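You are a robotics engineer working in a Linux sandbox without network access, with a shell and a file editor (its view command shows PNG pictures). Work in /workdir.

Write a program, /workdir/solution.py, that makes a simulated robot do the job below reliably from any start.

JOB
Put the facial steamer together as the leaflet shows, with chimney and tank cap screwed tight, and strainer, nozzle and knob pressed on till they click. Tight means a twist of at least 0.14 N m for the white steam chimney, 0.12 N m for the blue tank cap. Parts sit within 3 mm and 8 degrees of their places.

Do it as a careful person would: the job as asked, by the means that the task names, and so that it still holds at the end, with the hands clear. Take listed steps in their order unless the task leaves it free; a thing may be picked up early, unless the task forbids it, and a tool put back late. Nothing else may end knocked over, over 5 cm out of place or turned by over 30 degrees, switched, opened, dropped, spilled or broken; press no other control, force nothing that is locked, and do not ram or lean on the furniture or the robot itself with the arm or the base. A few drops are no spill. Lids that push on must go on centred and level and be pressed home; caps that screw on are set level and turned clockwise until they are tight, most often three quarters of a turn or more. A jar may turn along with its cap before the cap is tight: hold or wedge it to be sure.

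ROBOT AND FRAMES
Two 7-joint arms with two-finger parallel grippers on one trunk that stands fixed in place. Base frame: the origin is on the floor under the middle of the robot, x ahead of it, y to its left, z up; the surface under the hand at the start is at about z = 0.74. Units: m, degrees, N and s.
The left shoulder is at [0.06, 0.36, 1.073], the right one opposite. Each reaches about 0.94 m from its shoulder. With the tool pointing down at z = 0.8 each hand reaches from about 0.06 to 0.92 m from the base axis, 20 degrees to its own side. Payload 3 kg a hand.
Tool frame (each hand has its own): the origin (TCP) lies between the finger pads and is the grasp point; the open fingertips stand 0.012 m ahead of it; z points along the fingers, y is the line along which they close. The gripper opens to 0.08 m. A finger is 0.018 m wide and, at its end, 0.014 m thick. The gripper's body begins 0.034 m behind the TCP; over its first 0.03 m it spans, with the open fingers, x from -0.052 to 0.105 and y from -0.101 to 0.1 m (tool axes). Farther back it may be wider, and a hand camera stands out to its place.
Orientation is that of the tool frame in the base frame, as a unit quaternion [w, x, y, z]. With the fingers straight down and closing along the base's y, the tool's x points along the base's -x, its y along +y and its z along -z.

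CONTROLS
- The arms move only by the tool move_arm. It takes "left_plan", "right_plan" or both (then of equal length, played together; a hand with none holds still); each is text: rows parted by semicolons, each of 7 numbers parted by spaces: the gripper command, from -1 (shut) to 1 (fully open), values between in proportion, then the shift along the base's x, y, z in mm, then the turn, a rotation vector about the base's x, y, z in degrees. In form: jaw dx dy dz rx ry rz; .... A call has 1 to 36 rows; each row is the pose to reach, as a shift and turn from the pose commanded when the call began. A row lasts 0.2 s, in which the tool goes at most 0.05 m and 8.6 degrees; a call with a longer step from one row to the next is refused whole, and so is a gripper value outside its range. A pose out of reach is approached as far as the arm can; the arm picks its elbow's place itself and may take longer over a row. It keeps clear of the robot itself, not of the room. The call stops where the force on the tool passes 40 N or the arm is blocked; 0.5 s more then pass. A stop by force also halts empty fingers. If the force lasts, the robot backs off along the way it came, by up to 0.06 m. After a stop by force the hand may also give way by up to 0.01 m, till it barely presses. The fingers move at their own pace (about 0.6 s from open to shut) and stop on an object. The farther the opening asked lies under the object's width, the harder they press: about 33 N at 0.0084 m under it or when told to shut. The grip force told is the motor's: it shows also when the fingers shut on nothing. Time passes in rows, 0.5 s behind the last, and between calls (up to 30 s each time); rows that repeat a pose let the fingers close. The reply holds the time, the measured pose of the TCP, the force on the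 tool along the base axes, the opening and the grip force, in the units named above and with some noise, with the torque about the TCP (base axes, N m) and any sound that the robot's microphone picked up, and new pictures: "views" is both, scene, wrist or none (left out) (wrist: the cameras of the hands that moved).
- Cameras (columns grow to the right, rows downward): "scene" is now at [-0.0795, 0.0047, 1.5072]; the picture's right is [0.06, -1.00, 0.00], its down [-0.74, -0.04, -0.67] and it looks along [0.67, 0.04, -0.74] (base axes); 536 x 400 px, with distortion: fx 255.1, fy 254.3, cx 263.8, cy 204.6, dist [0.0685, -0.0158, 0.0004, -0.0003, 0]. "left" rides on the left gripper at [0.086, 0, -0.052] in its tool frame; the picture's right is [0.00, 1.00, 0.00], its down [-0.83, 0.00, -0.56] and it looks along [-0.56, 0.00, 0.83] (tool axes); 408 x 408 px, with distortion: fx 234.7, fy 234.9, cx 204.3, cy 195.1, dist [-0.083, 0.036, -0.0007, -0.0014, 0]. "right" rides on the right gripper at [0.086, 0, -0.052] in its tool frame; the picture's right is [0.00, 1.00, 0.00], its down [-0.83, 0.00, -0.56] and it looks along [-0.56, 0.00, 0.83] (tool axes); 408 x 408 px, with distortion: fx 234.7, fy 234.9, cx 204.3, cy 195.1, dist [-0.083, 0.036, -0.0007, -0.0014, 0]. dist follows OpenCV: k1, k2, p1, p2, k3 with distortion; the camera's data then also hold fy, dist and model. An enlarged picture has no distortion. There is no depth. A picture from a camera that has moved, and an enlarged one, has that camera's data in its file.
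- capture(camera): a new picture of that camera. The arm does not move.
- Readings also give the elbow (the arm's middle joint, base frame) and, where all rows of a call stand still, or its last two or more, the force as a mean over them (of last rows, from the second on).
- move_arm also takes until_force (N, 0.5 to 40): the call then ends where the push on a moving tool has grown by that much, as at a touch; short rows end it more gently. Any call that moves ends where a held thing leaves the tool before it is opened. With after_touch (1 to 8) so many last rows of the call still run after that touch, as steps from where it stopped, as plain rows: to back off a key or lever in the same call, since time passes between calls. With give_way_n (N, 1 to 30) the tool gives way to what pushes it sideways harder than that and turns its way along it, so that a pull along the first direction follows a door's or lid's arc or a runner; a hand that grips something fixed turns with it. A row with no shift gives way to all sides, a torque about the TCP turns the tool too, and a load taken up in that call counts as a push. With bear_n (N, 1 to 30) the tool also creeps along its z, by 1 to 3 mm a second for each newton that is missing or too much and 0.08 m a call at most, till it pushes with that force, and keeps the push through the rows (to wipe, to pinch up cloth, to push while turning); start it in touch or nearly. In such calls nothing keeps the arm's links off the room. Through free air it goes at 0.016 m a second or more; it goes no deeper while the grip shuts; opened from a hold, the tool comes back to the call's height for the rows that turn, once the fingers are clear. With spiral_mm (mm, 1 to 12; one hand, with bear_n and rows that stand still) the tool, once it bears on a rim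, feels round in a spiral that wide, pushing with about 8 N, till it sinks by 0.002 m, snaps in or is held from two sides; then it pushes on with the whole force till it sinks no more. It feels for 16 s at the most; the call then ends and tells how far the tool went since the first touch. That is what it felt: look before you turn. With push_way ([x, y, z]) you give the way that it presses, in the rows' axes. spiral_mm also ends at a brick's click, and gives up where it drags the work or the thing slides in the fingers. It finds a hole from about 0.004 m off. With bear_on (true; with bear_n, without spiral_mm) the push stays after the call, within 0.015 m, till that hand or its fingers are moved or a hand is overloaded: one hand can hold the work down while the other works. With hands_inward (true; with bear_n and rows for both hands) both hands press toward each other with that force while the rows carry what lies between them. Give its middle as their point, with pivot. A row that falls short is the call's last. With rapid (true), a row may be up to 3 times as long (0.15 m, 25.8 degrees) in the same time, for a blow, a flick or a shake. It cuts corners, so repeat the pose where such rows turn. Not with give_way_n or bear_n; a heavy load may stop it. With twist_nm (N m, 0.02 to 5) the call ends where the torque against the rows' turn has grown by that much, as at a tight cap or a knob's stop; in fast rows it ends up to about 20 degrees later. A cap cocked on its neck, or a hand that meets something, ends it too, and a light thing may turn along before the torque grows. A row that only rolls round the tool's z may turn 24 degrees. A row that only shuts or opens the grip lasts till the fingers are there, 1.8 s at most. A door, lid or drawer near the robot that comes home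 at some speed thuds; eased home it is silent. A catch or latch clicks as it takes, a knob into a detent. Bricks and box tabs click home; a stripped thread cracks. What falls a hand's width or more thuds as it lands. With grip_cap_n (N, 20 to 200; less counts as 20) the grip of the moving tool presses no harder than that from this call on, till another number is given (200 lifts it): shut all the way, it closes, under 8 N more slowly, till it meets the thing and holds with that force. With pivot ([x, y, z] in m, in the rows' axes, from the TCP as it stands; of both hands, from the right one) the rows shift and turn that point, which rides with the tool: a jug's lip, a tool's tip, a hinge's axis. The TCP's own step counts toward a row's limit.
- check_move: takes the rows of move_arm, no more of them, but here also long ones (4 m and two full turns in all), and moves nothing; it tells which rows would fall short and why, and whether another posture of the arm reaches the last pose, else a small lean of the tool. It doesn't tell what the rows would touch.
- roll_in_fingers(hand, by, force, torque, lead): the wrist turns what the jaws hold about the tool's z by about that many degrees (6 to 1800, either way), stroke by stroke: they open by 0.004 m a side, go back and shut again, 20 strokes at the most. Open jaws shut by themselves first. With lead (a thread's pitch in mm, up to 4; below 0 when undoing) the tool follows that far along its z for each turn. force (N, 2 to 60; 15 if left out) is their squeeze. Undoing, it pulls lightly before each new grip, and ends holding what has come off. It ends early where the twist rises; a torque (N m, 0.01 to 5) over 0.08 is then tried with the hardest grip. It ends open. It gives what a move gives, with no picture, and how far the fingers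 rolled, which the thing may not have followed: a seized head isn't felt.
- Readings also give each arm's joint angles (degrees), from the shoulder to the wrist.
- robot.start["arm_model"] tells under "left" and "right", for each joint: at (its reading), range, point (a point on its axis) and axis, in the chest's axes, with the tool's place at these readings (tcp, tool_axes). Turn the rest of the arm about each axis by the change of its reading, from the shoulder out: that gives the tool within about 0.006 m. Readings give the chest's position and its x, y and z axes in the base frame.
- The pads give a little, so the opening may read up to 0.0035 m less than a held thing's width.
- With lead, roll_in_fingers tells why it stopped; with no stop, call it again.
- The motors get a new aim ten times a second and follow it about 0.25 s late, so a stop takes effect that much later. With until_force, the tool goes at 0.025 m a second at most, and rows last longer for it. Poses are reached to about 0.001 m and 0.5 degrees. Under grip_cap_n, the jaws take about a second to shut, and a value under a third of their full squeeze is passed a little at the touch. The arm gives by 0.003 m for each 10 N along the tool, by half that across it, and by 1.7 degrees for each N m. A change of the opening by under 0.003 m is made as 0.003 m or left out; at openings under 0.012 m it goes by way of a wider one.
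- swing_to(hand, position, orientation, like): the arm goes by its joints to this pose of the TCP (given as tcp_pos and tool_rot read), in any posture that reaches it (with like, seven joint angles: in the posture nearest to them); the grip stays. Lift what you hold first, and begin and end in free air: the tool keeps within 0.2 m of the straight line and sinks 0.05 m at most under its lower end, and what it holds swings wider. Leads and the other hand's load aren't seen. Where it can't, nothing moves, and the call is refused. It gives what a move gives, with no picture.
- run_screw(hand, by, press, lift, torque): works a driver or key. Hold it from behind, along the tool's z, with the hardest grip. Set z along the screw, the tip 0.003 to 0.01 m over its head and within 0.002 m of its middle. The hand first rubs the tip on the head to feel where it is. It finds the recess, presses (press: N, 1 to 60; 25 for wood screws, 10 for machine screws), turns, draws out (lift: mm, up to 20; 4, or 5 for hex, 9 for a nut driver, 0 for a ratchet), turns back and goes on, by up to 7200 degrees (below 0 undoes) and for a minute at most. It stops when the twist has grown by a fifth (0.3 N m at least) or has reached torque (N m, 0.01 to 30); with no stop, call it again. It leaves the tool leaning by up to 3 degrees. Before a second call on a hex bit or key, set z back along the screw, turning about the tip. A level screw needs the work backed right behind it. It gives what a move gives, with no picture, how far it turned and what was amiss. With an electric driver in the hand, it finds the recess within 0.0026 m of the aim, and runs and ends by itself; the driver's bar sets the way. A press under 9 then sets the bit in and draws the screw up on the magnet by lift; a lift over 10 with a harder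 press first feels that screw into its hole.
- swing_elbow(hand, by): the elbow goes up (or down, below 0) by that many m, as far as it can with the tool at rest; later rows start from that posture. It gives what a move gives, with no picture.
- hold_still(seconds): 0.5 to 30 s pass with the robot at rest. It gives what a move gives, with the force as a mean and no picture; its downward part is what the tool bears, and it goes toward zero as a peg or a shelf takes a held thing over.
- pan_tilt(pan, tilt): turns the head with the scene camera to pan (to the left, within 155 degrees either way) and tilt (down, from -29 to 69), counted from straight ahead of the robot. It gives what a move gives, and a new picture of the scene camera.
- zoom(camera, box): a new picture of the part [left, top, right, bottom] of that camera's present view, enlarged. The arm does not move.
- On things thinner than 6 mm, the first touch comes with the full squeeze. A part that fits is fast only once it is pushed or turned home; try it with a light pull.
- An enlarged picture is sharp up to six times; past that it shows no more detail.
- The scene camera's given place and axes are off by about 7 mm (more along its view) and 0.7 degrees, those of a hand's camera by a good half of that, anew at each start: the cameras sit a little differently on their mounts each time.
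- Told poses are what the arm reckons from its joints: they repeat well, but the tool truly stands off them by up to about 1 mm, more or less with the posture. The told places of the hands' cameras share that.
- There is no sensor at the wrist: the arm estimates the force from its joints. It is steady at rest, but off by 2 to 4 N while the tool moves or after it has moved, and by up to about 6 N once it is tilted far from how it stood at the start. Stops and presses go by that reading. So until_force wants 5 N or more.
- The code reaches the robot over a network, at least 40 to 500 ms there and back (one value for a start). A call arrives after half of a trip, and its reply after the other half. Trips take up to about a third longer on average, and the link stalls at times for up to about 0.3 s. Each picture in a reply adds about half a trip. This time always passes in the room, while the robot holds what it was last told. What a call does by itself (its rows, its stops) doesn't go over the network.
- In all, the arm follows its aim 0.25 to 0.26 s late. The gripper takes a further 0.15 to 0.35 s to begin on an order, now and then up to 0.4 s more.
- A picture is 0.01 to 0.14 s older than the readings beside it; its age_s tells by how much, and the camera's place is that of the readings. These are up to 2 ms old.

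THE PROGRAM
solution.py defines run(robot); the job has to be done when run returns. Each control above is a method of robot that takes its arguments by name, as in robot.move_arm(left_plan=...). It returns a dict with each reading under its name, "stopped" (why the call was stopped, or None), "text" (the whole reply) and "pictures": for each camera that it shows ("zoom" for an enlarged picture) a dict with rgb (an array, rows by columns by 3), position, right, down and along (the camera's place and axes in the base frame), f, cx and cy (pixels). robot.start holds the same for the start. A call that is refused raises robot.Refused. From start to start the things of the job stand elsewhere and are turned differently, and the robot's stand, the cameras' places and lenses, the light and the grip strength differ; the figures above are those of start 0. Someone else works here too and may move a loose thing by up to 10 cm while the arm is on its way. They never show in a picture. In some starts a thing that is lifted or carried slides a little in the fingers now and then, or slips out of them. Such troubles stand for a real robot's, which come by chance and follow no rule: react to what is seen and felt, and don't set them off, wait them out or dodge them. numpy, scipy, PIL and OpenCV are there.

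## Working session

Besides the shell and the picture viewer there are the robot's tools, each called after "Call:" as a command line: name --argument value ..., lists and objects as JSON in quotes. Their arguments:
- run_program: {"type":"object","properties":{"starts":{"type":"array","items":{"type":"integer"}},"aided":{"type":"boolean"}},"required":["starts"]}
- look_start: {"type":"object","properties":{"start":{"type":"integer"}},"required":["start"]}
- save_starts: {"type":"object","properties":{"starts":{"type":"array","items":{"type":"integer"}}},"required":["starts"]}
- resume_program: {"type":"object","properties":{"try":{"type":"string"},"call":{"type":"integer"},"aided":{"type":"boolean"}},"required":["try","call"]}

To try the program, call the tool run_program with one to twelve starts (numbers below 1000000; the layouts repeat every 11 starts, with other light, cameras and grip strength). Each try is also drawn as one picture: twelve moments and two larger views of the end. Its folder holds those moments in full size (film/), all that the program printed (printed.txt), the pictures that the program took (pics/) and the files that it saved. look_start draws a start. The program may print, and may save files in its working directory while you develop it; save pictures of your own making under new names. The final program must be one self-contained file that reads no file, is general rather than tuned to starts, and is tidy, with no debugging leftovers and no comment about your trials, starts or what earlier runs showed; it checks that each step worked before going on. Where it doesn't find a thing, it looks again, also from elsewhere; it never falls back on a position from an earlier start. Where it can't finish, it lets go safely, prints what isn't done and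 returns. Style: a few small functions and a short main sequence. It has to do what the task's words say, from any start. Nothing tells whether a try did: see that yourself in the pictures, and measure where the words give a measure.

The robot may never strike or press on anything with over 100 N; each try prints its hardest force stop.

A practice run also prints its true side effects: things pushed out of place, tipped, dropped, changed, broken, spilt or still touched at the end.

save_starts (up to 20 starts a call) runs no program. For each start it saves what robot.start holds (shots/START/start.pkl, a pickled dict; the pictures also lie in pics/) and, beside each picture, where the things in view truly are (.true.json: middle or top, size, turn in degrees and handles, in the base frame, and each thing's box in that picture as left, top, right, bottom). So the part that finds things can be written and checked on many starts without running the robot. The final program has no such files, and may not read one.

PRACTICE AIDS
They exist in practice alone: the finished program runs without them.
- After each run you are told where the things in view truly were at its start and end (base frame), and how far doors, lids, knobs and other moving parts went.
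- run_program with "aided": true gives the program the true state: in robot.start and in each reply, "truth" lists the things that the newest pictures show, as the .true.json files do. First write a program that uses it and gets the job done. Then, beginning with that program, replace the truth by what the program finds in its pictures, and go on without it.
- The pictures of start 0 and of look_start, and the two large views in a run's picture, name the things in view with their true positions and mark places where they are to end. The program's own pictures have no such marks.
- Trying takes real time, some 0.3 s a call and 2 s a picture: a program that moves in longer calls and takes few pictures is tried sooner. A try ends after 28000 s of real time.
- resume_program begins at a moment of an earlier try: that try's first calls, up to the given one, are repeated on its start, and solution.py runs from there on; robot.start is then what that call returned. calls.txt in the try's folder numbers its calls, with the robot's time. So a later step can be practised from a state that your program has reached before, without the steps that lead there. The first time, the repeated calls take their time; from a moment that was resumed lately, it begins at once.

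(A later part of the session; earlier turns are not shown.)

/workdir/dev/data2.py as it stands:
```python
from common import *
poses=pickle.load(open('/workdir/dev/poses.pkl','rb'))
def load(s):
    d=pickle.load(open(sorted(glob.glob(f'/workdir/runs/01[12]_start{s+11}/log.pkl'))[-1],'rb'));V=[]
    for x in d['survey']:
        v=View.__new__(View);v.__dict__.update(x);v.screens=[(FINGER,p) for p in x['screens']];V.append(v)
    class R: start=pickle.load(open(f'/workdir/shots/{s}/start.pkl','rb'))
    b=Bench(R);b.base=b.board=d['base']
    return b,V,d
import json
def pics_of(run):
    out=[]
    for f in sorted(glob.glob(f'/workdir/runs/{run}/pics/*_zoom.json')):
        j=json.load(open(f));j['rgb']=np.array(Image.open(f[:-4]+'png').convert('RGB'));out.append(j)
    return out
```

```bash
cd /workdir && cat src/f_plan.py src/g_bench.py src/h_travel.py
```

```text
# ---------------------------------------------------------------- planning grasps

TIGHT, SAFE, ROOMY = 1, 5, 15  # margins for the fingers, for the rest of the hand and for travel
GAPS, GAP_COSTS = np.array([-2, 4, 8, 12]), np.array([3, 1, .3, 0])  # room for a finger to open; at the first it may brush
STAND_OFF = 70


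class Relief:
    """The heights of the table and of things on it, to the millimetre."""

    CORNER, SIZE = (150, -800), (1000, 1650)

    def __init__(self, level, things):
        top = np.full(self.SIZE, level, np.float32)
        for solid, pose in things:
            points = carry(pose, solid.skin(1.5))
            np.maximum.at(top, self.cells(points), points[:, 2].astype(np.float32))
        self.tops = {margin: cv2.dilate(top, np.ones((2 * margin + 1,) * 2)) for margin in (TIGHT, SAFE, ROOMY)}

    def cells(self, points):
        return tuple(np.clip(points[..., i] - self.CORNER[i], 0, self.SIZE[i] - 1).astype(int) for i in (0, 1))

    def height(self, points, margin=TIGHT):
        return self.tops[margin][self.cells(points)]

    def lift(self, poses, points, margin):
        """How far each pose must rise for the points that ride on it to keep the margin."""
        points = carry(poses.astype(np.float32), points.astype(np.float32))
        return (self.height(points, margin) - points[..., 2]).max(-1) + margin

    def wrist_lift(self, chain, joints):
        wrists = chain.forward(joints)[1][:, 5, None] + WRIST
        return (self.height(wrists, ROOMY) - wrists[..., 2]).max(-1)

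    def lattice(self, spacing):
        """A grid of points on the relief."""
        x, y = (np.arange(corner, corner + size, spacing) for corner, size in zip(self.CORNER, self.SIZE))
        points = grid(x, y, [0]).reshape(len(x), len(y), 3)
        return points + self.height(points)[..., None] * (0, 0, 1)

    def rest(self, solid, attitude, places):
        """The poses of a solid in that attitude, let down onto the relief with its middle over each place."""
        poses = np.tile(attitude @ shift(*-solid.middle), (len(places), 1, 1))
        poses[:, :3, 3] += places
        poses[:, 2, 3] += self.lift(poses, solid.skin(solid.reach / 3), TIGHT) - TIGHT
        return poses


@dataclass(eq=False)
class Grasp:
    """A pose of the tool in a part's frame; any spin of it about the part's axis holds as well."""
    pose: np.ndarray
    width: float
    cost: float = 0


@dataclass
class Stance:
    """A way for one arm to have a part in hand at some pose, or by the fall above it."""
    arm: Arm
    grasp: Grasp
    tool: np.ndarray
    fall: float
    gap: float
    cost: float
    joints: np.ndarray

    @property
    def opening(self):
        return self.grasp.width + np.clip(2 * self.gap, 3.3, 16)

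    @property
    def pose(self):
        return shift(0, 0, -self.fall) @ self.tool @ inverse(self.grasp.pose)


@lru_cache
def grasps_of(part):
    """The grasps, straight or leaning, on the way to which the hand doesn't meet the part."""
    def room(poses, points):
        return part.solid.distance(carry(poses, points)).min()

    def fits(grasp):
        way_in = np.array([grasp.pose @ shift(0, 0, -back) for back in range(0, STAND_OFF, 8)])
        return (grasp.width < 68 and room(grasp.pose, fingers(grasp.width)) > -2.3
                and room(way_in, fingers(grasp.width + 8)) > 1 and room(way_in, BODY) > 4)
    across = [Grasp(shift(0, offset, height) @ DOWN @ turn(y=lean) @ shift(0, 0, -depth), width,
                    rank * .4 + (depth - 3) * .15 + abs(lean) / 60 + (lean != 0))
              for rank, (height, width, offset) in enumerate(part.holds)
              for depth, lean in grid((3, 7), range(-144, 145, 12))]
    end_to_end = [Grasp(shift(*part.solid.middle) @ turn(x=side) @ shift(0, 0, -depth), part.solid.high[2], 3)
                  for side, depth in grid((-90, 90), (0, 6))]
    return [grasp for grasp in across + end_to_end if fits(grasp)]


def free_tools(relief, grasp, poses, fall):
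    """The tool's poses with the part at these, raised by up to the fall, that leave the hand room.

    Each comes with its fall, the gap by which a finger can open, and its cost.
    """
    tools = poses @ grasp.pose
    tools = tools[tilt_of(tools) > 100]
    rises = relief.lift(tools, BODY, SAFE)
    tools, rises = tools[rises <= fall], np.maximum(rises[rises <= fall], 0)
    if not len(tools):
        return []
    rises = np.maximum.accumulate([np.maximum(relief.lift(tools, fingers(grasp.width + 2 * gap), TIGHT), rises)
                                   for gap in GAPS])
    costs = np.where(rises <= fall, rises / 3 + GAP_COSTS[:, None], np.inf)
    best = costs.argmin(0), np.arange(len(tools))
    tools[:, 2, 3] += rises[best]
    costs = costs[best] + np.clip(relief.lift(tools, BODY, ROOMY) / 8, 0, 1.5) + ((180 - tilt_of(tools)) / 50) ** 2
    for back in (15, 35, STAND_OFF):
        away = tools @ shift(0, 0, -back)
        costs[relief.lift(away, BODY, SAFE) > 0] = np.inf
        costs[(relief.lift(away, fingers(grasp.width + 8), TIGHT) > 0) & (best[0] > 0)] = np.inf
    return [option for option in zip(tools, rises[best], GAPS[best[0]], costs) if option[-1] < np.inf]


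def strain(arm, relief, tools):
    """Joint angles for each pose of the tool, and a cost for being awkward, far off or out of reach."""
    joints, reached = arm.chain.postures(tools)
    room = np.minimum(joints - arm.chain.least, arm.chain.most - joints)
    costs = (np.maximum(1 - room / 25, 0) ** 2).sum(1) * 2 + abs(joints - arm.joints).max(1) / 150
    return joints, np.where(reached & (relief.wrist_lift(arm.chain, joints) <= 0), costs, np.inf)


def alike(part, pose):
    """The poses in which a part is the same as in this one."""
    level = turn(z=bearing(pose[2 if 3 < tilt_of(pose) < 177 else 0]))
    spun = pose @ level @ SPINS[::15] if part.solid.round else pose @ SPINS[::90]
    return np.vstack([spun, spun @ shift(*2 * part.solid.middle) @ DOWN]) if part.reversible else spun


def stances(arms, relief, poses, grasps, fall=0, least_gap=-2):
    """For each arm and grasp, the cheapest stance with the part at one of the poses, or up to the fall above it."""
    options = [(grasp, *option) for grasp in grasps for option in free_tools(relief, grasp, poses, fall)
               if option[2] >= least_gap]
    found = {}
    for arm in arms if options else ():
        all_joints, strains = strain(arm, relief, np.array([option[1] for option in options]))
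        for (grasp, *option, cost), joints, extra in zip(options, all_joints, strains):
            if cost + extra < (found[arm, grasp].cost if (arm, grasp) in found else np.inf):
                found[arm, grasp] = Stance(arm, grasp, *option, cost + extra, joints)
    return found


def free_spots(relief, board, radius):
    """A few level places with room round them, where both arms reach."""
    places = relief.lattice(5)
    heights, on_board = places[..., 2], carry(inverse(board), places)
    uneven = cv2.morphologyEx(heights, cv2.MORPH_GRADIENT, np.ones((3, 3))) > 1
    level, room = (5 * cv2.distanceTransform(np.uint8(~taken), cv2.DIST_L2, 5)
                   for taken in (uneven, on_board[..., 2] > BOARD.high[2] + 3))
    merit = np.minimum(room - radius, 110) - length(places[..., :2] - (500, 0)) / 5
    merit[(level < radius + 10) | (on_board[..., 0] < -270) | (abs(on_board[..., 1]) > 420)] = -np.inf
    for _ in range(4):
        best = places[np.unravel_index(merit.argmax(), merit.shape)]
        yield best
        merit[length(places - best) < 90] = -np.inf


def destinations(bench, part, relief, mount):
    """Where a part may be put next, with the cost of the detour.

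    That is its seat, if it is to be mounted; else upright on a spot from which it gets there; else on its side.
    """
    seat = alike(part, shift(0, 0, part.proud) @ bench.seat(part))
    if mount:
        yield 0, seat
    seats = stances(bench.arms, relief, seat, grasps_of(part), part.guide)
    spots = list(free_spots(relief, bench.board, part.solid.high[0]))
    for spot in spots:
        standing = alike(part, shift(*spot))
        if stances(bench.arms, relief, standing, {grasp for _, grasp in seats}, 0, 4).keys() & seats.keys():
            yield 6, standing
    for spot in spots[:2] if part.lying else ():
        yield 16, np.vstack([alike(part, relief.rest(part.solid, spin @ turn(y=part.lying), spot[None])[0])
                             for spin in SPINS[::45]])


def best_route(bench, part, picks, mount):
    """The cheapest of the picks, the put that goes with it, and whether that is at the part's seat."""
    relief, best, least = bench.relief(part), None, np.inf
    arms, grasps = ({key[i] for key in picks} for i in (0, 1))
    for detour, poses in destinations(bench, part, relief, mount) if picks else ():
        puts = stances(arms, relief, poses, grasps, 0 if detour else part.guide)
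        for key in picks.keys() & puts.keys():
            cost = detour + picks[key].cost + key[1].cost + puts[key].cost
            if cost < least:
                best, least = (picks[key], puts[key], not detour), cost
        if least < detour + 9:
            break
    return best


def picks_of(bench, part, relief):
    return stances(bench.arms, relief, alike(part, part.pose), grasps_of(part), least_gap=4)


def next_pick(bench, part, waiting=()):
    """The part to take up next and its stance: this one, or a neighbour that is in its way. None if neither helps."""
    def route(*gone):
        return best_route(bench, part, picks_of(bench, part, bench.relief(part, *gone)), part is bench.due())
    direct = route()
    if direct or len(waiting) > 1:
        return direct and (part, direct[0])
    others = [other for other in bench.parts if other.pose is not None and other not in (part, *waiting)]
    near = sorted(others, key=lambda other: length(other.middle - part.middle) - other.solid.reach)[:4]
    for group in [*combinations(near, 1), *combinations(near, 2)]:
        if route(*group):
            for other in group:
                if pick := next_pick(bench, other, (part, *waiting)):
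                    return pick
    return None


def hemmed_in(bench, part):
    """Whether a loose part will be much harder to take up once the parts before it are mounted."""
    def effort(relief):
        return min((pick.cost + pick.grasp.cost for pick in picks_of(bench, part, relief).values()), default=np.inf)
    if part.pose is None or part is bench.due() or length(part.middle - bench.base[:3, 3]) > 230:
        return False
    earlier = bench.parts[:bench.parts.index(part)]
    later = effort(bench.relief(part, *earlier, extra=[(bench.assembled(earlier), bench.base)]))
    return later > 8 and later > effort(bench.relief(part, *earlier)) + 5


# ---------------------------------------------------------------- keeping track of things

class Bench:
    """The robot's arms and what is known of the things on the table."""

    def __init__(self, robot):
        self.robot, self.arms = robot, [Arm(robot, side) for side in ("left", "right")]
        self.parts, self.assembly = make_parts(), BASE
        self.base = self.board = self.leaflet = None
        self.surveyed = False

    def due(self):
        """The first part that isn't done."""
        return next((part for part in self.parts if part.state != "done"), None)

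    def seat(self, part):
        return self.base @ shift(*part.seat)

    def on_seat(self, part):
        """Whether the part is due, and was last seen level and on its seat, or waiting there to be fastened."""
        if part is not self.due() or part.pose is None:
            return False
        off = carry(inverse(self.seat(part)), part.middle)[0] - part.solid.middle
        tilt = tilt_of(part.pose) if not part.reversible else 90 - abs(tilt_of(part.pose) - 90)
        return length(off[:2]) < 2.5 and -2.5 < off[2] < 2.5 + 1.5 * part.proud and tilt < 6

    def assembled(self, parts):
        return Solid(*BASE.pieces, *(piece.moved(part.seat) for part in parts for piece in part.solid.pieces))

    def finish(self, part):
        part.state, part.pose = "done", None
        self.assembly = self.assembled([part for part in self.parts if part.state == "done"])

    def things(self, *but):
        """The solids that stand on the board and the table, with their poses."""
        fixed = [(self.assembly, self.base), (BLOCK, self.board), (LEAFLET, self.leaflet)]
        return fixed + [(part.solid, part.pose) for part in self.parts if part.pose is not None and part not in but]

    def relief(self, *but, extra=()):
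        if self.board is None:
            return Relief(TABLE_HEIGHT + 280, [])
        return Relief(self.board[2, 3] + TABLE_LEVEL, [(BOARD, self.board), *self.things(*but), *extra])

    def ground(self):
        """The relief of what loose parts may rest on."""
        return Relief(self.board[2, 3] + TABLE_LEVEL, [(BOARD, self.board), *self.things()[:2]])


# ---------------------------------------------------------------- moving about

def travel(bench, arm, goal, near=None):
    """Takes the tool to a pose by an even turn of every joint, lifted clear of everything on the way."""
    for other in bench.arms:
        if other is not arm and apart(other.pose, other.home) > 30 and goal is not arm.home:
            travel(bench, other, other.home)
    joints = (arm.chain.postures(goal[None]) if near is None else arm.chain.solve(goal[None], near[None]))[0][0]
    line = np.linspace(arm.joints, joints, 2 * int(max(apart(arm.pose, goal) / 42, abs(joints - arm.joints).max() / 8)) + 3)
    poses, relief = arm.chain.forward(line)[0], bench.relief(arm.load)
    poses[0], poses[-1] = arm.pose, goal
    lifts = np.maximum(relief.lift(poses, arm.shape(), ROOMY), relief.wrist_lift(arm.chain, line))
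    needed = maximum_filter1d(poses[:, 2, 3] + lifts, 5)
    poses[:, 2, 3] = np.maximum(poses[:, 2, 3], np.minimum(np.maximum.accumulate(needed), np.maximum.accumulate(needed[::-1])[::-1]))
    if not arm.move(*poses[::2], goal):
        raise Setback(f"the {arm.side} arm was stopped on its way")
    if apart(arm.pose, goal) > 5:
        high = poses[:, 2, 3].max() + 80
        arm.move(shift(0, 0, high - arm.pose[2, 3]) @ arm.pose)
        arm.swing(shift(0, 0, high - goal[2, 3]) @ goal, joints)
        if not arm.move(goal) or apart(arm.pose, goal) > 5:
            raise Setback(f"the {arm.side} arm doesn't get there")


def observe(bench, place, distance, heading, span):
    """A picture of a place from about that far and that heading, taken by the hand that gets there best."""
    relief, tries = bench.relief(), grid((0, -30, 30, -60, 60), (0, 15, 30))
    tools = np.array([turn(z=heading + aside) @ turn(y=-tilt) @ DOWN for aside, tilt in tries])
    options = []
    for arm in bench.arms:
        tools[:, :3, 3] = place - tools[:, :3, :3] @ (arm.mount[:3, 3] + distance * CLEAR_SIGHT)
        tools[:, 2, 3] += np.maximum(relief.lift(tools, arm.shape(), ROOMY), 0)
        joints, costs = strain(arm, relief, tools)
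        costs += abs(tries).sum(1) / 30 + abs(place[1] - arm.home[1, 3]) / 200
        options.append((costs.min(), arm, tools[costs.argmin()].copy(), joints[costs.argmin()]))
    cost, arm, tool, joints = min(options, key=lambda option: option[0])
    if np.isinf(cost):
        return []
    arm.opening = 80
    travel(bench, arm, tool, joints)
    return [arm.look(place, span)]
```

```bash
cd /workdir && cat src/i_find.py src/j_handle.py
```

```text
# ---------------------------------------------------------------- finding things

def calibrate(arm):
    """Finds how the hand's camera sits on its mount, and what white looks like to it, from the shut fingers."""
    arm.grip(0)
    view = arm.look(arm.pose[:3, 3], 48)
    view.screens, starts = [], [arm.pose @ shift(0, y, z) for y, z in grid(range(-9, 10, 3), range(-12, 13, 3))]
    rough, share = settle(SHUT_PADS, starts, [view.shrunk(.5)], (4, 4, 4, 0, 0, 0), (2, 1.5, 1, .7, .5, .3))
    if share < LIKELY:
        raise Setback(f"the {arm.side} camera doesn't show its fingers")
    pads = settle(SHUT_PADS, [rough], [view], (4, 4, 4, 0, 0, 0), (.5, .3, .2, .1, .1))[0]
    arm.mount_error = inverse(view.told) @ arm.pose @ inverse(pads) @ view.told
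    white = carry(pads, grid([9], (-11, -10, 10, 11), (-3, 0, 3, 6)))
    arm.white, arm.opening = np.median(tints(sample(view.rgb, view.pixels(white))), 0) - FINGER_COLOUR, 80


def find_base(bench):
    """Looks for the base and the leaflet with the head's camera, turning the head if need be."""
    table = Relief(TABLE_HEIGHT, [])
    for pan in (0, 25, -25):
        bench.robot.pan_tilt(pan=pan, tilt=47)
        view = View(bench.robot.zoom(camera="scene", box=[108, 80, 428, 320])["pictures"]["zoom"])
        view.white = np.percentile(tints(view.rgb).reshape(-1, 3), (50, 50, 85), 0).diagonal()
        starts = [pose for pose, _ in search(BASE, (0, 0, 0), [view], table, SPINS[range(-60, 61, 8)], breadth=4000)]
        base, share = settle(BASE, starts, [view], (15, 15, 10, .5, .5, 5), (10, 7, 5, 3, 2))
        if share > LIKELY:
            starts = [base @ shift(x, y, TABLE_LEVEL) @ turn(y=-60) for x, y in grid((175, 195), range(-45, 46, 15))]
            leaflet = settle(LEAFLET, starts, [view], (10, 10, 3, 0, 0, 3), (10, 7, 5, 3, 2))[0]
            bench.base = bench.board = levelled(shift(0, 0, TABLE_HEIGHT - TABLE_LEVEL - base[2, 3]) @ base)
            bench.leaflet = bench.base @ inverse(base) @ leaflet
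            return
    raise Setback("the steamer's base is not in sight")


def survey(bench, heading):
    """Pictures of the board and the table round it."""
    places = [(x * way, y, TABLE_LEVEL) for y, way in zip(range(-440, 441, 220), (1, -1, 1, -1, 1)) for x in (-190, 0, 190)]
    return sum((observe(bench, place, 380, heading, 460) for place in carry(bench.board, places)), [])


def locate_base(bench, views, starts=None):
    """Fits the base, with what is mounted on it, near where it was. Returns its pose as these pictures have it."""
    starts = starts or [shift(*step, 0) @ bench.base for step in sorted(grid((0, -14, 14), (0, -14, 14)), key=length)]
    pose, share = settle(bench.assembly, starts, views, (8, 8, 2, .3, .3, 3), (6, 4, 3, 2, 1.3, .8, .5),
                         bench.things()[1:], enough=SURE)
    if share < LIKELY:
        raise Setback("the steamer's base is not where it was")
    bench.base = levelled(pose)
    return pose


def attitudes_of(part):
    """The ways a part may rest: on either end, tipped over an edge, or on its side."""
    spins = SPINS[:1 if part.solid.round else 90:15]
    tips = [turn(z=heading) @ turn(y=tilt) for heading, tilt in grid(range(0, 360, 90), (12, 22, 32))]
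    standing = [tip @ spin for tip in (np.eye(4), DOWN, *tips) for spin in spins]
    return np.array([*standing, *(SPINS[::15] @ turn(y=part.lying) if part.lying else ())])


def steadied(part, pose):
    """The nearest attitude in which the part rests on a level surface."""
    tilt = min((0, part.lying, 180), key=lambda angle: abs(angle - tilt_of(pose)))
    side = bearing(pose[2]) if part.solid.round else 90 * round(bearing(pose[2]) / 90)
    up = (pose @ turn(z=side) @ turn(y=tilt))[:3, 2]
    return frame(Rotation.align_vectors([0, 0, 1], up)[0].as_matrix() @ pose[:3, :3])


def examine(bench, part, start, views, blurs):
    """The part's pose near the start, at rest on the level unless the pictures tell otherwise; and its share."""
    solid, others = part.solid, bench.things(part)
    free, free_share = settle(solid, [start], views, (8, 8, 3, 8, 8, 15), blurs, others)
    rested = bench.ground().rest(solid, steadied(part, free), carry(free, solid.middle))
    steady, share = settle(solid, rested, views, (8, 8, .6, 0, 0, 15), blurs, others)
    return (steady, share) if share > free_share - .04 else (free, free_share)


def recognise(bench, part, views, blurs):
    """Poses at which the pictures may show the part, the likeliest first, each with its share of edges."""
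    found = []
    for pose, score in search(part.solid, part.colour, views, bench.ground(), attitudes_of(part), bench.things(part)):
        nearest = best_views(views, part.solid, carry(pose, part.solid.middle)[0], 3)
        pose, share = examine(bench, part, pose, nearest, blurs)
        found.append((share ** 2 * score ** .5, pose, share))
    return [entry[1:] for entry in sorted(found, key=lambda entry: -entry[0])]


def find(bench, part, views):
    """The part's pose in the pictures, looked at from close by where they leave doubt; or None."""
    for pose, share in recognise(bench, part, views, FAR_BLURS):
        if share < SURE:
            place = carry(pose, part.solid.middle)[0]
            close = observe(bench, place, 220, 40, 200) + observe(bench, place, 220, -40, 200)
            pose, share = recognise(bench, part, close, NEAR_BLURS)[0] if close else (pose, 0)
        if share > LIKELY:
            return pose
    return None


def take_stock(bench, heading=0):
    """Surveys the table and finds the base and the loose parts, the largest first."""
    views = survey(bench, heading)
    try:
        locate_base(bench, views)
    except Setback:
        spins, ground = SPINS[::8], Relief(bench.board[2, 3] + BOARD.high[2], [])
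        locate_base(bench, views, [pose for pose, _ in search(BASE, (0, 0, 0), views, ground, spins, breadth=2000)])
    if not bench.surveyed:
        bench.board, bench.leaflet = bench.base, bench.base @ inverse(bench.board) @ bench.leaflet
        bench.leaflet = settle(LEAFLET, [bench.leaflet], views, (5, 5, 2, 0, 0, 1), (4, 3, 2, 1.5))[0]
        bench.surveyed = True
    loose = [part for part in bench.parts if part.state != "done"]
    for part in loose:
        nearest = part.pose is not None and best_views(views, part.solid, part.middle, 3)
        if nearest:
            pose, share = examine(bench, part, part.pose, nearest, FAR_BLURS)
            part.pose = pose if share > SURE else None
    for part in sorted(loose, key=lambda part: -part.solid.reach):
        if part.pose is None:
            part.pose = find(bench, part, views)
    for part in loose:
        part.state = "seated" if bench.on_seat(part) else "hemmed" if hemmed_in(bench, part) else "loose"


# ---------------------------------------------------------------- handling parts

def pick(bench, part, stance):
    """Takes a part up, looking at it on the way. Leaves it if that shows that it needs another grasp."""
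    arm, grasp, relief = stance.arm, stance.grasp, bench.relief(part)
    arm.opening, part.pose = stance.opening, stance.pose
    travel(bench, arm, stance.tool @ shift(0, 0, -STAND_OFF), stance.joints)
    for back in (25, 0):
        pose, share = examine(bench, part, part.pose, [arm.look(part.middle, 2 * part.solid.reach + 40)], NEAR_BLURS)
        if share < LIKELY:
            raise Setback(f"the {part.name} is not where it was")
        moved, part.pose = apart(part.pose, pose), pose
        options = [option for option in free_tools(relief, grasp, pose[None], 1) if option[2] >= 4]
        if moved > (8 if back else 4) or not options:
            arm.move(stance.tool @ shift(0, 0, -STAND_OFF), pace=15)
            return
        stance.tool, stance.fall, stance.gap, _ = options[0]
        arm.opening = stance.opening
        if not arm.move(stance.tool @ shift(0, 0, -back), pace=5, until_force=10):
            raise Setback(f"the fingers met something on the way to the {part.name}")
    arm.grip(0)
    if abs(arm.width + 1 - grasp.width) > 3.5:
        raise Setback(f"the fingers didn't close on the {part.name} as they should")
    arm.load, arm.grasp, part.state = part, grasp, "loose"
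    arm.move(shift(0, 0, 20) @ arm.pose, pace=10)


def look_in_hand(arm):
    """Finds how the part lies in the fingers. Returns the picture, which also shows what is under it."""
    part, inside = arm.load, inverse(arm.grasp.pose)
    view = arm.look(carry(arm.pose @ inside, part.solid.middle / 2)[0], 2 * part.solid.reach + 90)
    starts = [arm.pose @ shift(0, 0, slide) @ turn(y=lean) @ inside for lean, slide in grid((0, -15, 15, -30, 30), (0, 6))]
    part.pose, share = settle(part.solid, starts, [view], (2, .5, 4, 2, 8, 2), NEAR_BLURS, pivot=arm.pose, enough=SURE)
    if share < LIKELY:
        raise Setback(f"the {part.name} doesn't lie in the fingers as it should")
    arm.grasp = Grasp(inverse(part.pose) @ arm.pose, arm.grasp.width)
    return view


def hover(bench, arm, mount):
    """Carries the part to just over where it goes next. Returns its stance there, and whether that is its seat."""
    part = arm.load
    for _ in range(4):
        route = best_route(bench, part, {(arm, arm.grasp): Stance(arm, arm.grasp, arm.pose, 0, 0, 0, arm.joints)}, mount)
        if not route:
            break
        _, stance, seated = route
        rise = bench.relief(part).lift(stance.pose[None], part.solid.skin(3), SAFE)[0]
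        travel(bench, arm, shift(0, 0, max(rise - stance.fall, 0) + 6) @ stance.tool, stance.joints)
        view, goal = look_in_hand(arm), stance.pose
        if seated:
            goal = inverse(bench.base) @ goal
            goal = locate_base(bench, [view]) @ goal
        for option in free_tools(bench.relief(part), arm.grasp, goal[None], 2 + seated * part.guide):
            if apart(shift(0, 0, stance.fall - option[1]) @ option[0], stance.tool) < 6:
                return Stance(arm, arm.grasp, *option, stance.joints), seated
    raise Setback(f"the {part.name} can't be put anywhere as it is held")


def put(bench, arm, mount):
    """Lowers the part onto its seat, feeling for the way in if need be, or onto a free spot; and lets it go."""
    part = arm.load
    stance, seated = hover(bench, arm, mount)
    above = shift(0, 0, (arm.pose - stance.tool)[2, 3]) @ stance.tool
    arm.clicked = False
    arm.move(above, above, shift(0, 0, -8 * (stance.fall < 2.5)) @ stance.tool, pace=4, until_force=8)
    if seated and (arm.pose - stance.tool)[2, 3] > 2.5:
        arm.play([arm.pose] * 3, bear_n=10, spiral_mm=4, push_way=[0, 0, -1])
        if (arm.pose - stance.tool)[2, 3] > 3 + part.proud:
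            raise Setback(f"the {part.name} doesn't go in")
    part.pose, part.clicked = stance.pose, arm.clicked
    let_go(arm, stance.opening)
    if seated:
        inspect(bench, arm, part)


def let_go(arm, opening):
    arm.load = None
    arm.grip(opening)
    arm.move(arm.pose @ shift(0, 0, -20), pace=5)
    arm.move(arm.pose @ shift(0, 0, 20 - STAND_OFF), pace=25)


def inspect(bench, arm, part):
    """How far above its seat a part sits, looked at from other sides too if it doesn't seem to be there."""
    place, span = carry(bench.seat(part), part.solid.middle)[0], 2 * part.solid.reach + 90
    for heading in (None, 50, -50):
        views = [arm.look(place, span)] if heading is None else observe(bench, place, 200, heading, span)
        seat = locate_base(bench, views) @ shift(*part.seat) if views else bench.seat(part)
        starts = [seat @ shift(0, 0, height) for height in (0, 4, 8, 12)]
        pose, share = settle(part.solid, starts, views, (1, 1, 3, 2, 2, 1), NEAR_BLURS[2:], bench.things(part))
        part.pose = pose if share > LIKELY else part.pose
        if share > LIKELY and bench.on_seat(part):
            part.state = "seated"
            return (inverse(seat) @ pose)[2, 3]
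    raise Setback(f"the {part.name} is not on its seat")


def stand_over(bench, part, arm, tool, joints):
    """Takes the open or shut hand over a seated part. Returns the tool's pose, set right by a look from there."""
    travel(bench, arm, shift(0, 0, 30) @ tool, joints)
    tool, part.pose = inverse(bench.base) @ tool, shift(0, 0, part.proud) @ bench.seat(part)
    locate_base(bench, [arm.look(part.middle, 2 * part.solid.reach + 120)])
    return bench.base @ tool


def press(bench, part):
    """Presses a seated part home with the shut fingers. True once it has clicked."""
    tips = [Grasp(shift(0, 0, part.solid.high[2] + 5) @ DOWN @ turn(y=lean) @ shift(0, 0, -7), 0) for lean in range(-60, 61, 12)]
    options = stances(bench.arms, bench.relief(part), alike(part, bench.seat(part)), tips)
    if not options:
        raise Setback(f"there is no room to press the {part.name}")
    stance = min(options.values(), key=lambda option: option.cost)
    arm, arm.opening, arm.clicked = stance.arm, 0, part.clicked
    tool = stand_over(bench, part, arm, stance.tool, stance.joints)
    for force in (30, 38):
        if not arm.clicked:
            arm.move(shift(0, 0, 8) @ tool, shift(0, 0, -25) @ tool, pace=4, until_force=force)
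    part.clicked = arm.clicked
    arm.move(shift(0, 0, 30) @ tool, pace=10)
    return part.clicked


def widest_stroke(bench, part, grasp):
    """The arm, the tool's pose and the joints from which a part can be turned clockwise, and by how much."""
    relief, tools, options = bench.relief(part), bench.seat(part) @ SPINS[::-15] @ grasp.pose, []
    blocked = np.maximum(relief.lift(tools, BODY, SAFE), relief.lift(tools, fingers(grasp.width + 24), TIGHT)) > 0
    for arm in bench.arms:
        joints, costs = strain(arm, relief, tools)
        costs = np.where(blocked, np.inf, costs + np.clip(relief.lift(tools, BODY, ROOMY) / 4, 0, 3))
        for first, steps in grid(range(len(tools)), (8, 6, 4, 2)):
            run = (first + np.arange(steps + 1)) % len(tools)
            if abs(np.diff(joints[run], axis=0)).max() < 30:
                options.append((costs[run].max() + 40 / steps, arm, tools[first], joints[first], 15 * steps))
    cost, *best = min(options, key=lambda option: option[0], default=[np.inf])
    if np.isinf(cost):
        raise Setback(f"there is no room to turn the {part.name}")
    return best


def screw(bench, part):
    """Turns a seated part clockwise, stroke by stroke. True once it is tight and down on its seat."""
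    grasp = min(grasps_of(part), key=lambda option: option.cost)
    arm, tool, joints, stroke = widest_stroke(bench, part, grasp)
    arm.opening = grasp.width + 16
    tool = stand_over(bench, part, arm, shift(0, 0, part.proud) @ tool, joints)
    if not arm.move(shift(0, 0, 25) @ tool, tool, pace=5, until_force=10):
        raise Setback(f"the fingers met something on the way to the {part.name}")
    for _ in range(720 // stroke):
        arm.control("roll_in_fingers", by=int(stroke), force=30, torque=2 * part.twist, lead=3)
        tight = "torque" in arm.stopped
        if tight:
            break
        arm.move(shift(0, 0, (arm.pose - tool)[2, 3]) @ tool)
    let_go(arm, arm.opening)
    return inspect(bench, arm, part) < part.proud / 2 and tight


# ---------------------------------------------------------------- the job

def advance(bench):
    """Does the next thing that brings the part that is due nearer to being mounted."""
    due = bench.due()
    for arm in bench.arms:
        if arm.load:
            return put(bench, arm, mount=arm.load is due)
    if due.pose is None:
        raise Setback(f"the {due.name} is not in sight")
    if due.state == "seated":
        if not due.fastening or {"screw": screw, "click": press}[due.fastening](bench, due):
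            return bench.finish(due)
        raise Setback(f"the {due.name} is not fast yet")
    for part in [part for part in bench.parts if part.state == "hemmed"] + [due]:
        if choice := next_pick(bench, part):
            return pick(bench, *choice)
    raise Setback(f"no grasp reaches the {due.name}")


def clear_hands(bench):
    """Sets down what is held, and takes the hands away from the things."""
    for arm in bench.arms:
        if arm.load:
            put(bench, arm, mount=False)
        elif apart(arm.pose, arm.home) > 30:
            let_go(arm, arm.width + 10)
    for arm in bench.arms:
        travel(bench, arm, arm.home)


def get_bearings(bench, setbacks):
    """Finds out where everything is, at the start and after a setback."""
    clear_hands(bench)
    if bench.board is None:
        for arm in bench.arms:
            calibrate(arm)
        find_base(bench)
    take_stock(bench, heading=(0, 0, 35, -35)[setbacks % 4])


def run(robot):
    bench, setbacks, in_doubt = Bench(robot), 0, True
    for _ in range(200):
        try:
            if in_doubt:
                get_bearings(bench, setbacks)
            in_doubt = False
            advance(bench)
        except (Setback, robot.Refused) as trouble:
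            print("Setback:", trouble)
            setbacks, in_doubt = setbacks + 1, True
        if not bench.due() or setbacks > 12:
            break
    clear_hands(bench)
    undone = [part.name for part in bench.parts if part.state != "done"]
    print("Not done: " + ", ".join(undone) if undone else "The steamer is assembled.")
```

```bash
cd /workdir && cat dev/trace.py dev/ov.py
```

```text
import sys as _sys, pickle as _pickle, time as _time, json as _json, traceback as _tb, os as _os
_S = dict(n=0, t=0, pics=0, fits=[], views={}, cps={}, bench=None, depth=0)
def _short(part): return part.name.split()[-1] if 'boiler' not in part.name else 'boiler'
def _say(*a): print('%3d %4.0fs' % (_S['n'], _S['t']), *a, flush=True)
def _p(P): return '%s t%.0f' % (P[:3, 3].round(1), tilt_of(P))
class _Spy:
    def __init__(s, robot): s._r = robot; s.start = robot.start; s.Refused = robot.Refused
    def __getattr__(s, n):
        def f(**k):
            _S['n'] += 1
            r = getattr(s._r, n)(**k); _S['t'] = r.get('time_s', _S['t'])
            if n == 'zoom': _S['pics'] += 1; r['pictures']['zoom']['_i'] = _S['pics'] - 1
            side = k.get('hand') or ('left' if 'left_plan' in k else 'right')
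            extra = [l for l in r.get('text', '').split('\n') if l.split(':')[0] in ('heard', 'fingers rolled', 'strokes')]
            if n not in ('zoom', 'pan_tilt') and (r.get('stopped') or extra or n != 'move_arm' or 'spiral_mm' in k):
                _say('     ', n, side[0], {a: b for a, b in k.items() if 'plan' not in a and a not in ('hand', 'like', 'orientation')},
                     np.array(r[side + '_tcp_pos']) * 1000, 'F', r[side + '_force'], 'T', r[side + '_wrist_torque'][2], 'w', round(r[side + '_width'] * 1000, 1),
                     'j7', r[side + '_joint angles'][6], (r.get('stopped') or '').replace('the force on the tool changed by as much as was asked', 'TOUCH').split('; the commanded')[0][-130:], extra)
            return r
        return f
_vi = View.__init__
def _vinit(s, picture, *a, **k): _vi(s, picture, *a, **k); s.index = picture.get('_i')
View.__init__ = _vinit
def _name(solid):
    for p in (_S['bench'].parts if _S['bench'] else []):
        if p.solid is solid: return _short(p)
    if solid is SHUT_PADS: return 'pads'
    if solid is LEAFLET: return 'leaflet'
    if solid is BLOCK: return 'block'
    return 'base%d' % sum(p.state == 'done' for p in _S['bench'].parts)
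_settle = settle
def settle(solid, starts, views, spread, blurs, others=(), **k):
    r = _settle(solid, starts, views, spread, blurs, others, **k)
    for v in views: _S['views'].setdefault(v.index, (v.camera, [p for _, p in v.screens], v.white))
    _S['fits'].append(dict(n=_S['n'], by=_sys._getframe(1).f_code.co_name, name=_name(solid), views=[v.index for v in views], starts=list(starts)[:1], pose=r[0], share=r[1],
                           others=[(_name(s), p) for s, p in others]))
    if _S['fits'][-1]['by'] in ('locate_base', 'look_in_hand', 'inspect', 'calibrate'):
        d = inverse(starts[0]) @ r[0]
        _say('     fit', len(_S['fits']) - 1, _S['fits'][-1]['by'], _name(solid), 'pic', _S['fits'][-1]['views'][-1:], '%.2f' % r[1], 'moved', (carry(r[0], solid.middle) - carry(starts[0], solid.middle))[0].round(1),
             Rotation.from_matrix(r[0][:3, :3] @ starts[0][:3, :3].T).as_rotvec(degrees=True).round(1))
    return r
_examine = examine
def examine(bench, part, start, views, blurs):
    r = _examine(bench, part, start, views, blurs)
    if _sys._getframe(1).f_code.co_name == 'pick': _say('     fit', len(_S['fits']) - 1, 'look', _short(part), 'pic', views[0].index, '%.2f' % r[1], _p(r[0]), 'moved %.1f' % apart(start, r[0]))
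    return r
_recognise = recognise
def recognise(bench, part, views, blurs):
    r = _recognise(bench, part, views, blurs)
    _say('   found', _short(part), len(views), '|'.join(' %s t%.0f %.2f ' % (carry(p, part.solid.middle)[0].round(), tilt_of(p), s) for p, s in r[:2]))
    return r
def _desc(st): return '%s lean%.0f z%.0f w%.0f tilt%.0f gap%d fall%.0f cost%.1f' % (st.arm.side[0], np.degrees(np.arctan2(-st.grasp.pose[0, 2], -st.grasp.pose[2, 2])), st.grasp.pose[2, 3], st.grasp.width, 180 - tilt_of(st.tool), st.gap, st.fall, st.cost)
_pick = pick
def pick(bench, part, stance):
    _say('PICK', _short(part), _p(part.pose), _desc(stance), 'cpu %.0f' % _time.process_time()); _pick(bench, part, stance); _say('     width %.1f' % stance.arm.width, 'held' if stance.arm.load else 'LEFT')
_hover = hover
def hover(bench, arm, mount):
    r = _hover(bench, arm, mount); _say('PUT', _short(arm.load), 'seat' if r[1] else 'spot', _p(r[0].pose), _desc(r[0]), 'tool', r[0].tool[:3, 3].round(1)); return r
_inspect = inspect
def inspect(bench, arm, part):
    r = _inspect(bench, arm, part); _say('SEATED', _short(part), 'height %.1f' % r); return r
def _state(b):
    return dict(base=b.base, board=b.board, leaflet=b.leaflet, surveyed=b.surveyed, parts=[(p.pose, p.state, p.clicked) for p in b.parts],
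                arms=[dict({k: v for k, v in a.__dict__.items() if k not in ('robot', 'load', 'grasp', 'chain', 'lens')}, load=a.load and b.parts.index(a.load), loaded=bool(a.load), grasp=a.grasp and (a.grasp.pose, a.grasp.width)) for a in b.arms])
def _dump(): _pickle.dump({k: _S[k] for k in ('fits', 'views', 'cps', 'start')}, open('log.pkl', 'wb'))
_advance = advance
def advance(bench):
    _S['cps'][_S['n']] = _state(bench); _dump()
    _advance(bench)
_get_bearings = get_bearings
def get_bearings(bench, setbacks):
    if _S.pop('resumed', 0): return
    _say('BEARINGS'); _get_bearings(bench, setbacks)
    _say('   stock', _p(bench.base), 'yaw %.1f' % bearing(bench.base[:, 0]), [(_short(p), p.state if p.pose is not None else 'LOST') for p in bench.parts if p.state not in ('loose', 'done') or p.state != 'done' and p.pose is None], 'cpu %.0f' % _time.process_time())
_binit = Bench.__init__
def _bench_init(b, robot):
    _S['bench'] = b
    if robot.start['time_s'] > 0:
        run_, call = _json.load(open('/workdir/dev/resume.json')); L = _pickle.load(open(f'/workdir/runs/{run_}/log.pkl', 'rb'))
        robot.start = L['start']; _binit(b, robot); st = L['cps'][call]; _S['n'] = call; _S['resumed'] = 1
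        b.base, b.board, b.leaflet, b.surveyed = st['base'], st['board'], st['leaflet'], st['surveyed']
        for p, x in zip(b.parts, st['parts']): p.pose, p.state, p.clicked = x
        b.assembly = b.assembled([p for p in b.parts if p.state == 'done'])
        for a, x in zip(b.arms, st['arms']):
            a.__dict__.update(x); a.load = b.parts[x['load']] if x['loaded'] else None; a.grasp = x['grasp'] and Grasp(*x['grasp'])
    else: _binit(b, robot)
    _S['start'] = robot.start
Bench.__init__ = _bench_init
_run = run
def run(robot):
    old = _sys.stdout; _sys.stdout = open('out.txt', 'w'); np.set_printoptions(suppress=True, precision=1, linewidth=250, legacy='1.25')
    try: _run(_Spy(robot))
    except Exception: _tb.print_exc(file=_sys.stdout)
    _say('END cpu %.0f pics %d' % (_time.process_time(), _S['pics'])); _dump(); _sys.stdout.close(); _sys.stdout = old
    print(*[l for l in open('out.txt') if l.startswith(('Setback', 'Not done', 'The steamer', 'Trace')) or ' END ' in l], sep='')
# ov.py RUN fit-index...   overlays of logged fits
from data2 import *
class Log:
    def __init__(s,run):
        s.dir=glob.glob(f'/workdir/runs/{run}*')[0];s.L=pickle.load(open(s.dir+'/log.pkl','rb'));s.files=sorted(glob.glob(s.dir+'/pics/*_zoom.json'));s.fits=s.L['fits']
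        class R: start=s.L['start']
        s.b=Bench(R);s.part={(p.name.split()[-1] if 'boiler' not in p.name else 'boiler'):p for p in s.b.parts}
    def view(s,i):
        f=s.files[i];j=json.load(open(f));j['rgb']=np.array(Image.open(f[:-4]+'png').convert('RGB'));v=View(j)
        if i in s.L['views']: v.camera,sc,v.white=s.L['views'][i];v.screens=[(FINGER,p) for p in sc]
        return v
    def solid(s,n): return s.b.assembled(s.b.parts[:int(n[4:])]) if n[:4]=='base' else {'pads':SHUT_PADS,'leaflet':LEAFLET,'block':BLOCK}.get(n) or s.part[n].solid
    def others(s,f): return [(s.solid(n),p) for n,p in f['others']]
    def bench(s,call):
        b=s.b;st=s.L['cps'][call];b.base,b.board,b.leaflet,b.surveyed=st['base'],st['board'],st['leaflet'],st['surveyed']
        for p,x in zip(b.parts,st['parts']): p.pose,p.state,p.clicked=x
        b.assembly=b.assembled([p for p in b.parts if p.state=='done'])
        for a,x in zip(b.arms,st['arms']): a.__dict__.update(x);a.load=b.parts[x['load']] if x['loaded'] else None;a.grasp=x['grasp'] and Grasp(*x['grasp'])
        return b
if __name__=='__main__':
    ims=[]
    for a in sys.argv[1:]:
        if '_' in a: G=Log(a);continue
        if a[0]=='p': ims.append(Image.fromarray(G.view(int(a[1:])).rgb));continue
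        f=G.fits[int(a)]
        for i in f['views'][:3]:
            im=overlay(G.view(i),[(G.solid(f['name']),f['pose'])],408,G.others(f));ImageDraw.Draw(im).text((3,3),'%s %s %s %.2f'%(a,f['by'],f['name'],f['share']),fill=(255,255,0));ims.append(im)
    sheet(ims,min(4,len(ims)))
```

```bash
cd /workdir/dev && python3 ov.py 013_start22 359 360 362 365 492 495 383 424; grep -n "roll_in" ../runs/013_start22/calls.txt | cut -c1-420 | tail -9
```

```text
295:295 751.3 s roll_in_fingers
344:344 882.9 s roll_in_fingers
447:447 1115.8 s roll_in_fingers
449:449 1126.7 s roll_in_fingers
451:451 1137.7 s roll_in_fingers
453:453 1148.6 s roll_in_fingers
455:455 1159.5 s roll_in_fingers
457:457 1170.5 s roll_in_fingers
459:459 1186.7 s roll_in_fingers
```

View /workdir/pics/m.png

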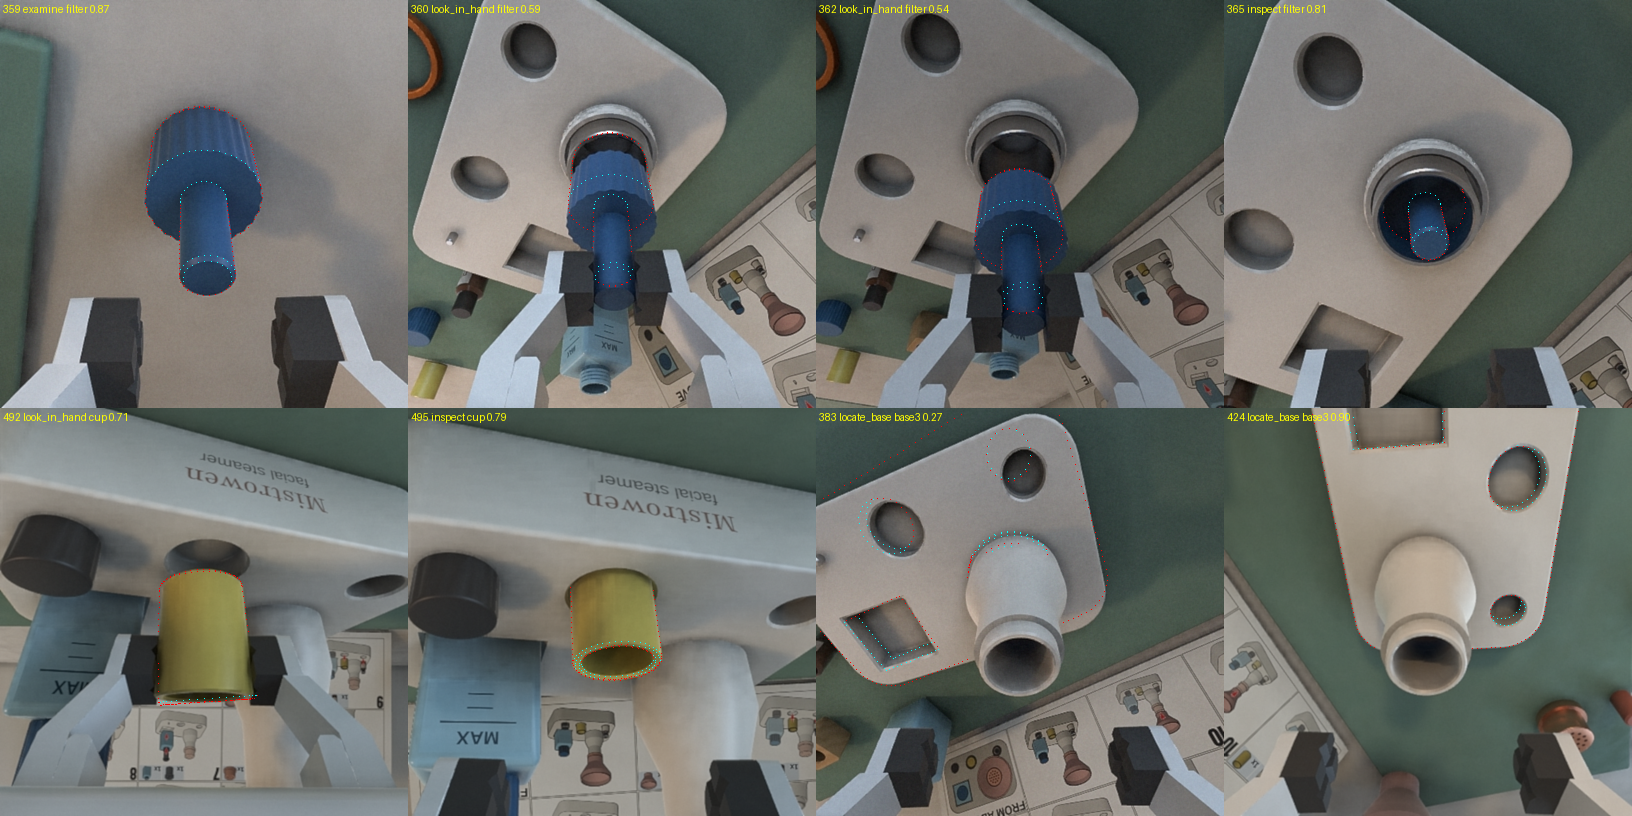

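```bash
cd /workdir; ls runs/013_start22; cat runs/013_start22/printed.txt | cut -c1-600 | tail -30; ls shots shots/0 shots/0/pics; python3 -c "
import json
j=json.load(open('shots/0/pics/000_scene.true.json'));print(json.dumps(j)[:2500])"
```

```text
calls.txt
film
film.png
log.pkl
out.txt
pics
printed.txt
solution.py
Setback: no grasp reaches the steel boiler cup
Setback: no grasp reaches the steel boiler cup
Setback: no grasp reaches the steel boiler cup
Setback: no grasp reaches the steel boiler cup
Setback: the steamer's base is not where it was
The steamer is assembled.
533 1351s END cpu 291 pics 175

shots:
0
1
10
2
3
4
5
6
7
8
9

shots/0:
pics
start.pkl

shots/0/pics:
000_left.json
000_left.png
000_left.true.json
000_right.json
000_right.png
000_right.true.json
000_scene.json
000_scene.png
000_scene.true.json
{"time_s": 0.0, "things": [{"name": "steel boiler cup", "centre": [0.403, 0.334, 0.764], "size": [0.044, 0.044, 0.049], "yaw": 167.0, "tilt": 0, "foot_top_z": [0.74, 0.789], "box": [167, 235, 184, 254]}, {"name": "blue scale filter", "centre": [0.52, 0.454, 0.771], "size": [0.036, 0.036, 0.062], "yaw": -17.0, "tilt": 0, "foot_top_z": [0.74, 0.802], "box": [147, 209, 160, 225]}, {"name": "orange seal ring", "centre": [0.519, 0.029, 0.752], "size": [0.054, 0.054, 0.008], "yaw": -22.0, "tilt": 0, "foot_top_z": [0.748, 0.756], "box": [259, 217, 273, 230]}, {"name": "gold aroma basket", "centre": [0.471, 0.16, 0.756], "size": [0.035, 0.035, 0.027], "yaw": -103.0, "tilt": 79, "foot_top_z": [0.73, 0.783], "box": [225, 227, 234, 238]}, {"name": "red aroma stone", "centre": [0.506, 0.262, 0.765], "size": [0.02, 0.02, 0.034], "yaw": 18.0, "tilt": 0, "foot_top_z": [0.748, 0.782], "box": [200, 217, 207, 226]}, {"name": "flared face hood", "centre": [0.784, 0.331, 0.789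], "size": [0.104, 0.104, 0.082], "yaw": -170.0, "tilt": 0, "foot_top_z": [0.748, 0.83], "box": [186, 153, 212, 179]}, {"name": "blue water tank", "centre": [0.751, -0.131, 0.792], "size": [0.05, 0.05, 0.089], "yaw": 0.0, "tilt": 0, "foot_top_z": [0.748, 0.837], "box": [300, 165, 314, 187]}, {"name": "yellow measuring cup", "centre": [0.635, -0.396, 0.764], "size": [0.032, 0.032, 0.04], "yaw": 11.0, "tilt": 19, "foot_top_z": [0.739, 0.789], "box": [370, 197, 384, 209]}, {"name": "rose oil vial", "centre": [0.624, -0.135, 0.776], "size": [0.024, 0.024, 0.056], "yaw": -61.0, "tilt": 0, "foot_top_z": [0.748, 0.804], "box": [305, 194, 313, 207]}, {"name": "white steam chimney", "centre": [0.747, 0.2, 0.795], "size": [0.062, 0.062, 0.095], "yaw": -90.0, "tilt": 0, "foot_top_z": [0.748, 0.843], "box": [222, 162, 237, 186]}, {"name": "pink steam nozzle", "centre": [0.569, 0.272, 0.766], "size": [0.052, 0.052, 0.036], "yaw": -157.0, "tilt": 0, "foot_top_z": [0.748, 0.784], "box": [198, 201, 212, 217]}, {"name": "grey tank strainer", "centre": [0.512, -0.316, 0.761], "size": [0.027, 0.027, 0.034], "yaw": 157.0, "tilt": 84, "foot_top_z": [0.742, 0.779], "box": [356, 223, 368, 231]}, {"name": "blue tank cap", "centre": [0.595, -0.266, 0.761], "size": [0.036, 0.036, 0.027], "yaw": -115.0, "tilt": 0, "foot_top_z": [0.748, 0.775], "box": [339, 204, 350, 216]}, {"name": "black steam knob", "centre": [0.485, -0.133, 0.754], "size": [0.028, 0.028, 0.017], "yaw": 170.0, "tilt": 28, "foot_top_z": [0.739, 0.769], "box": [30
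```

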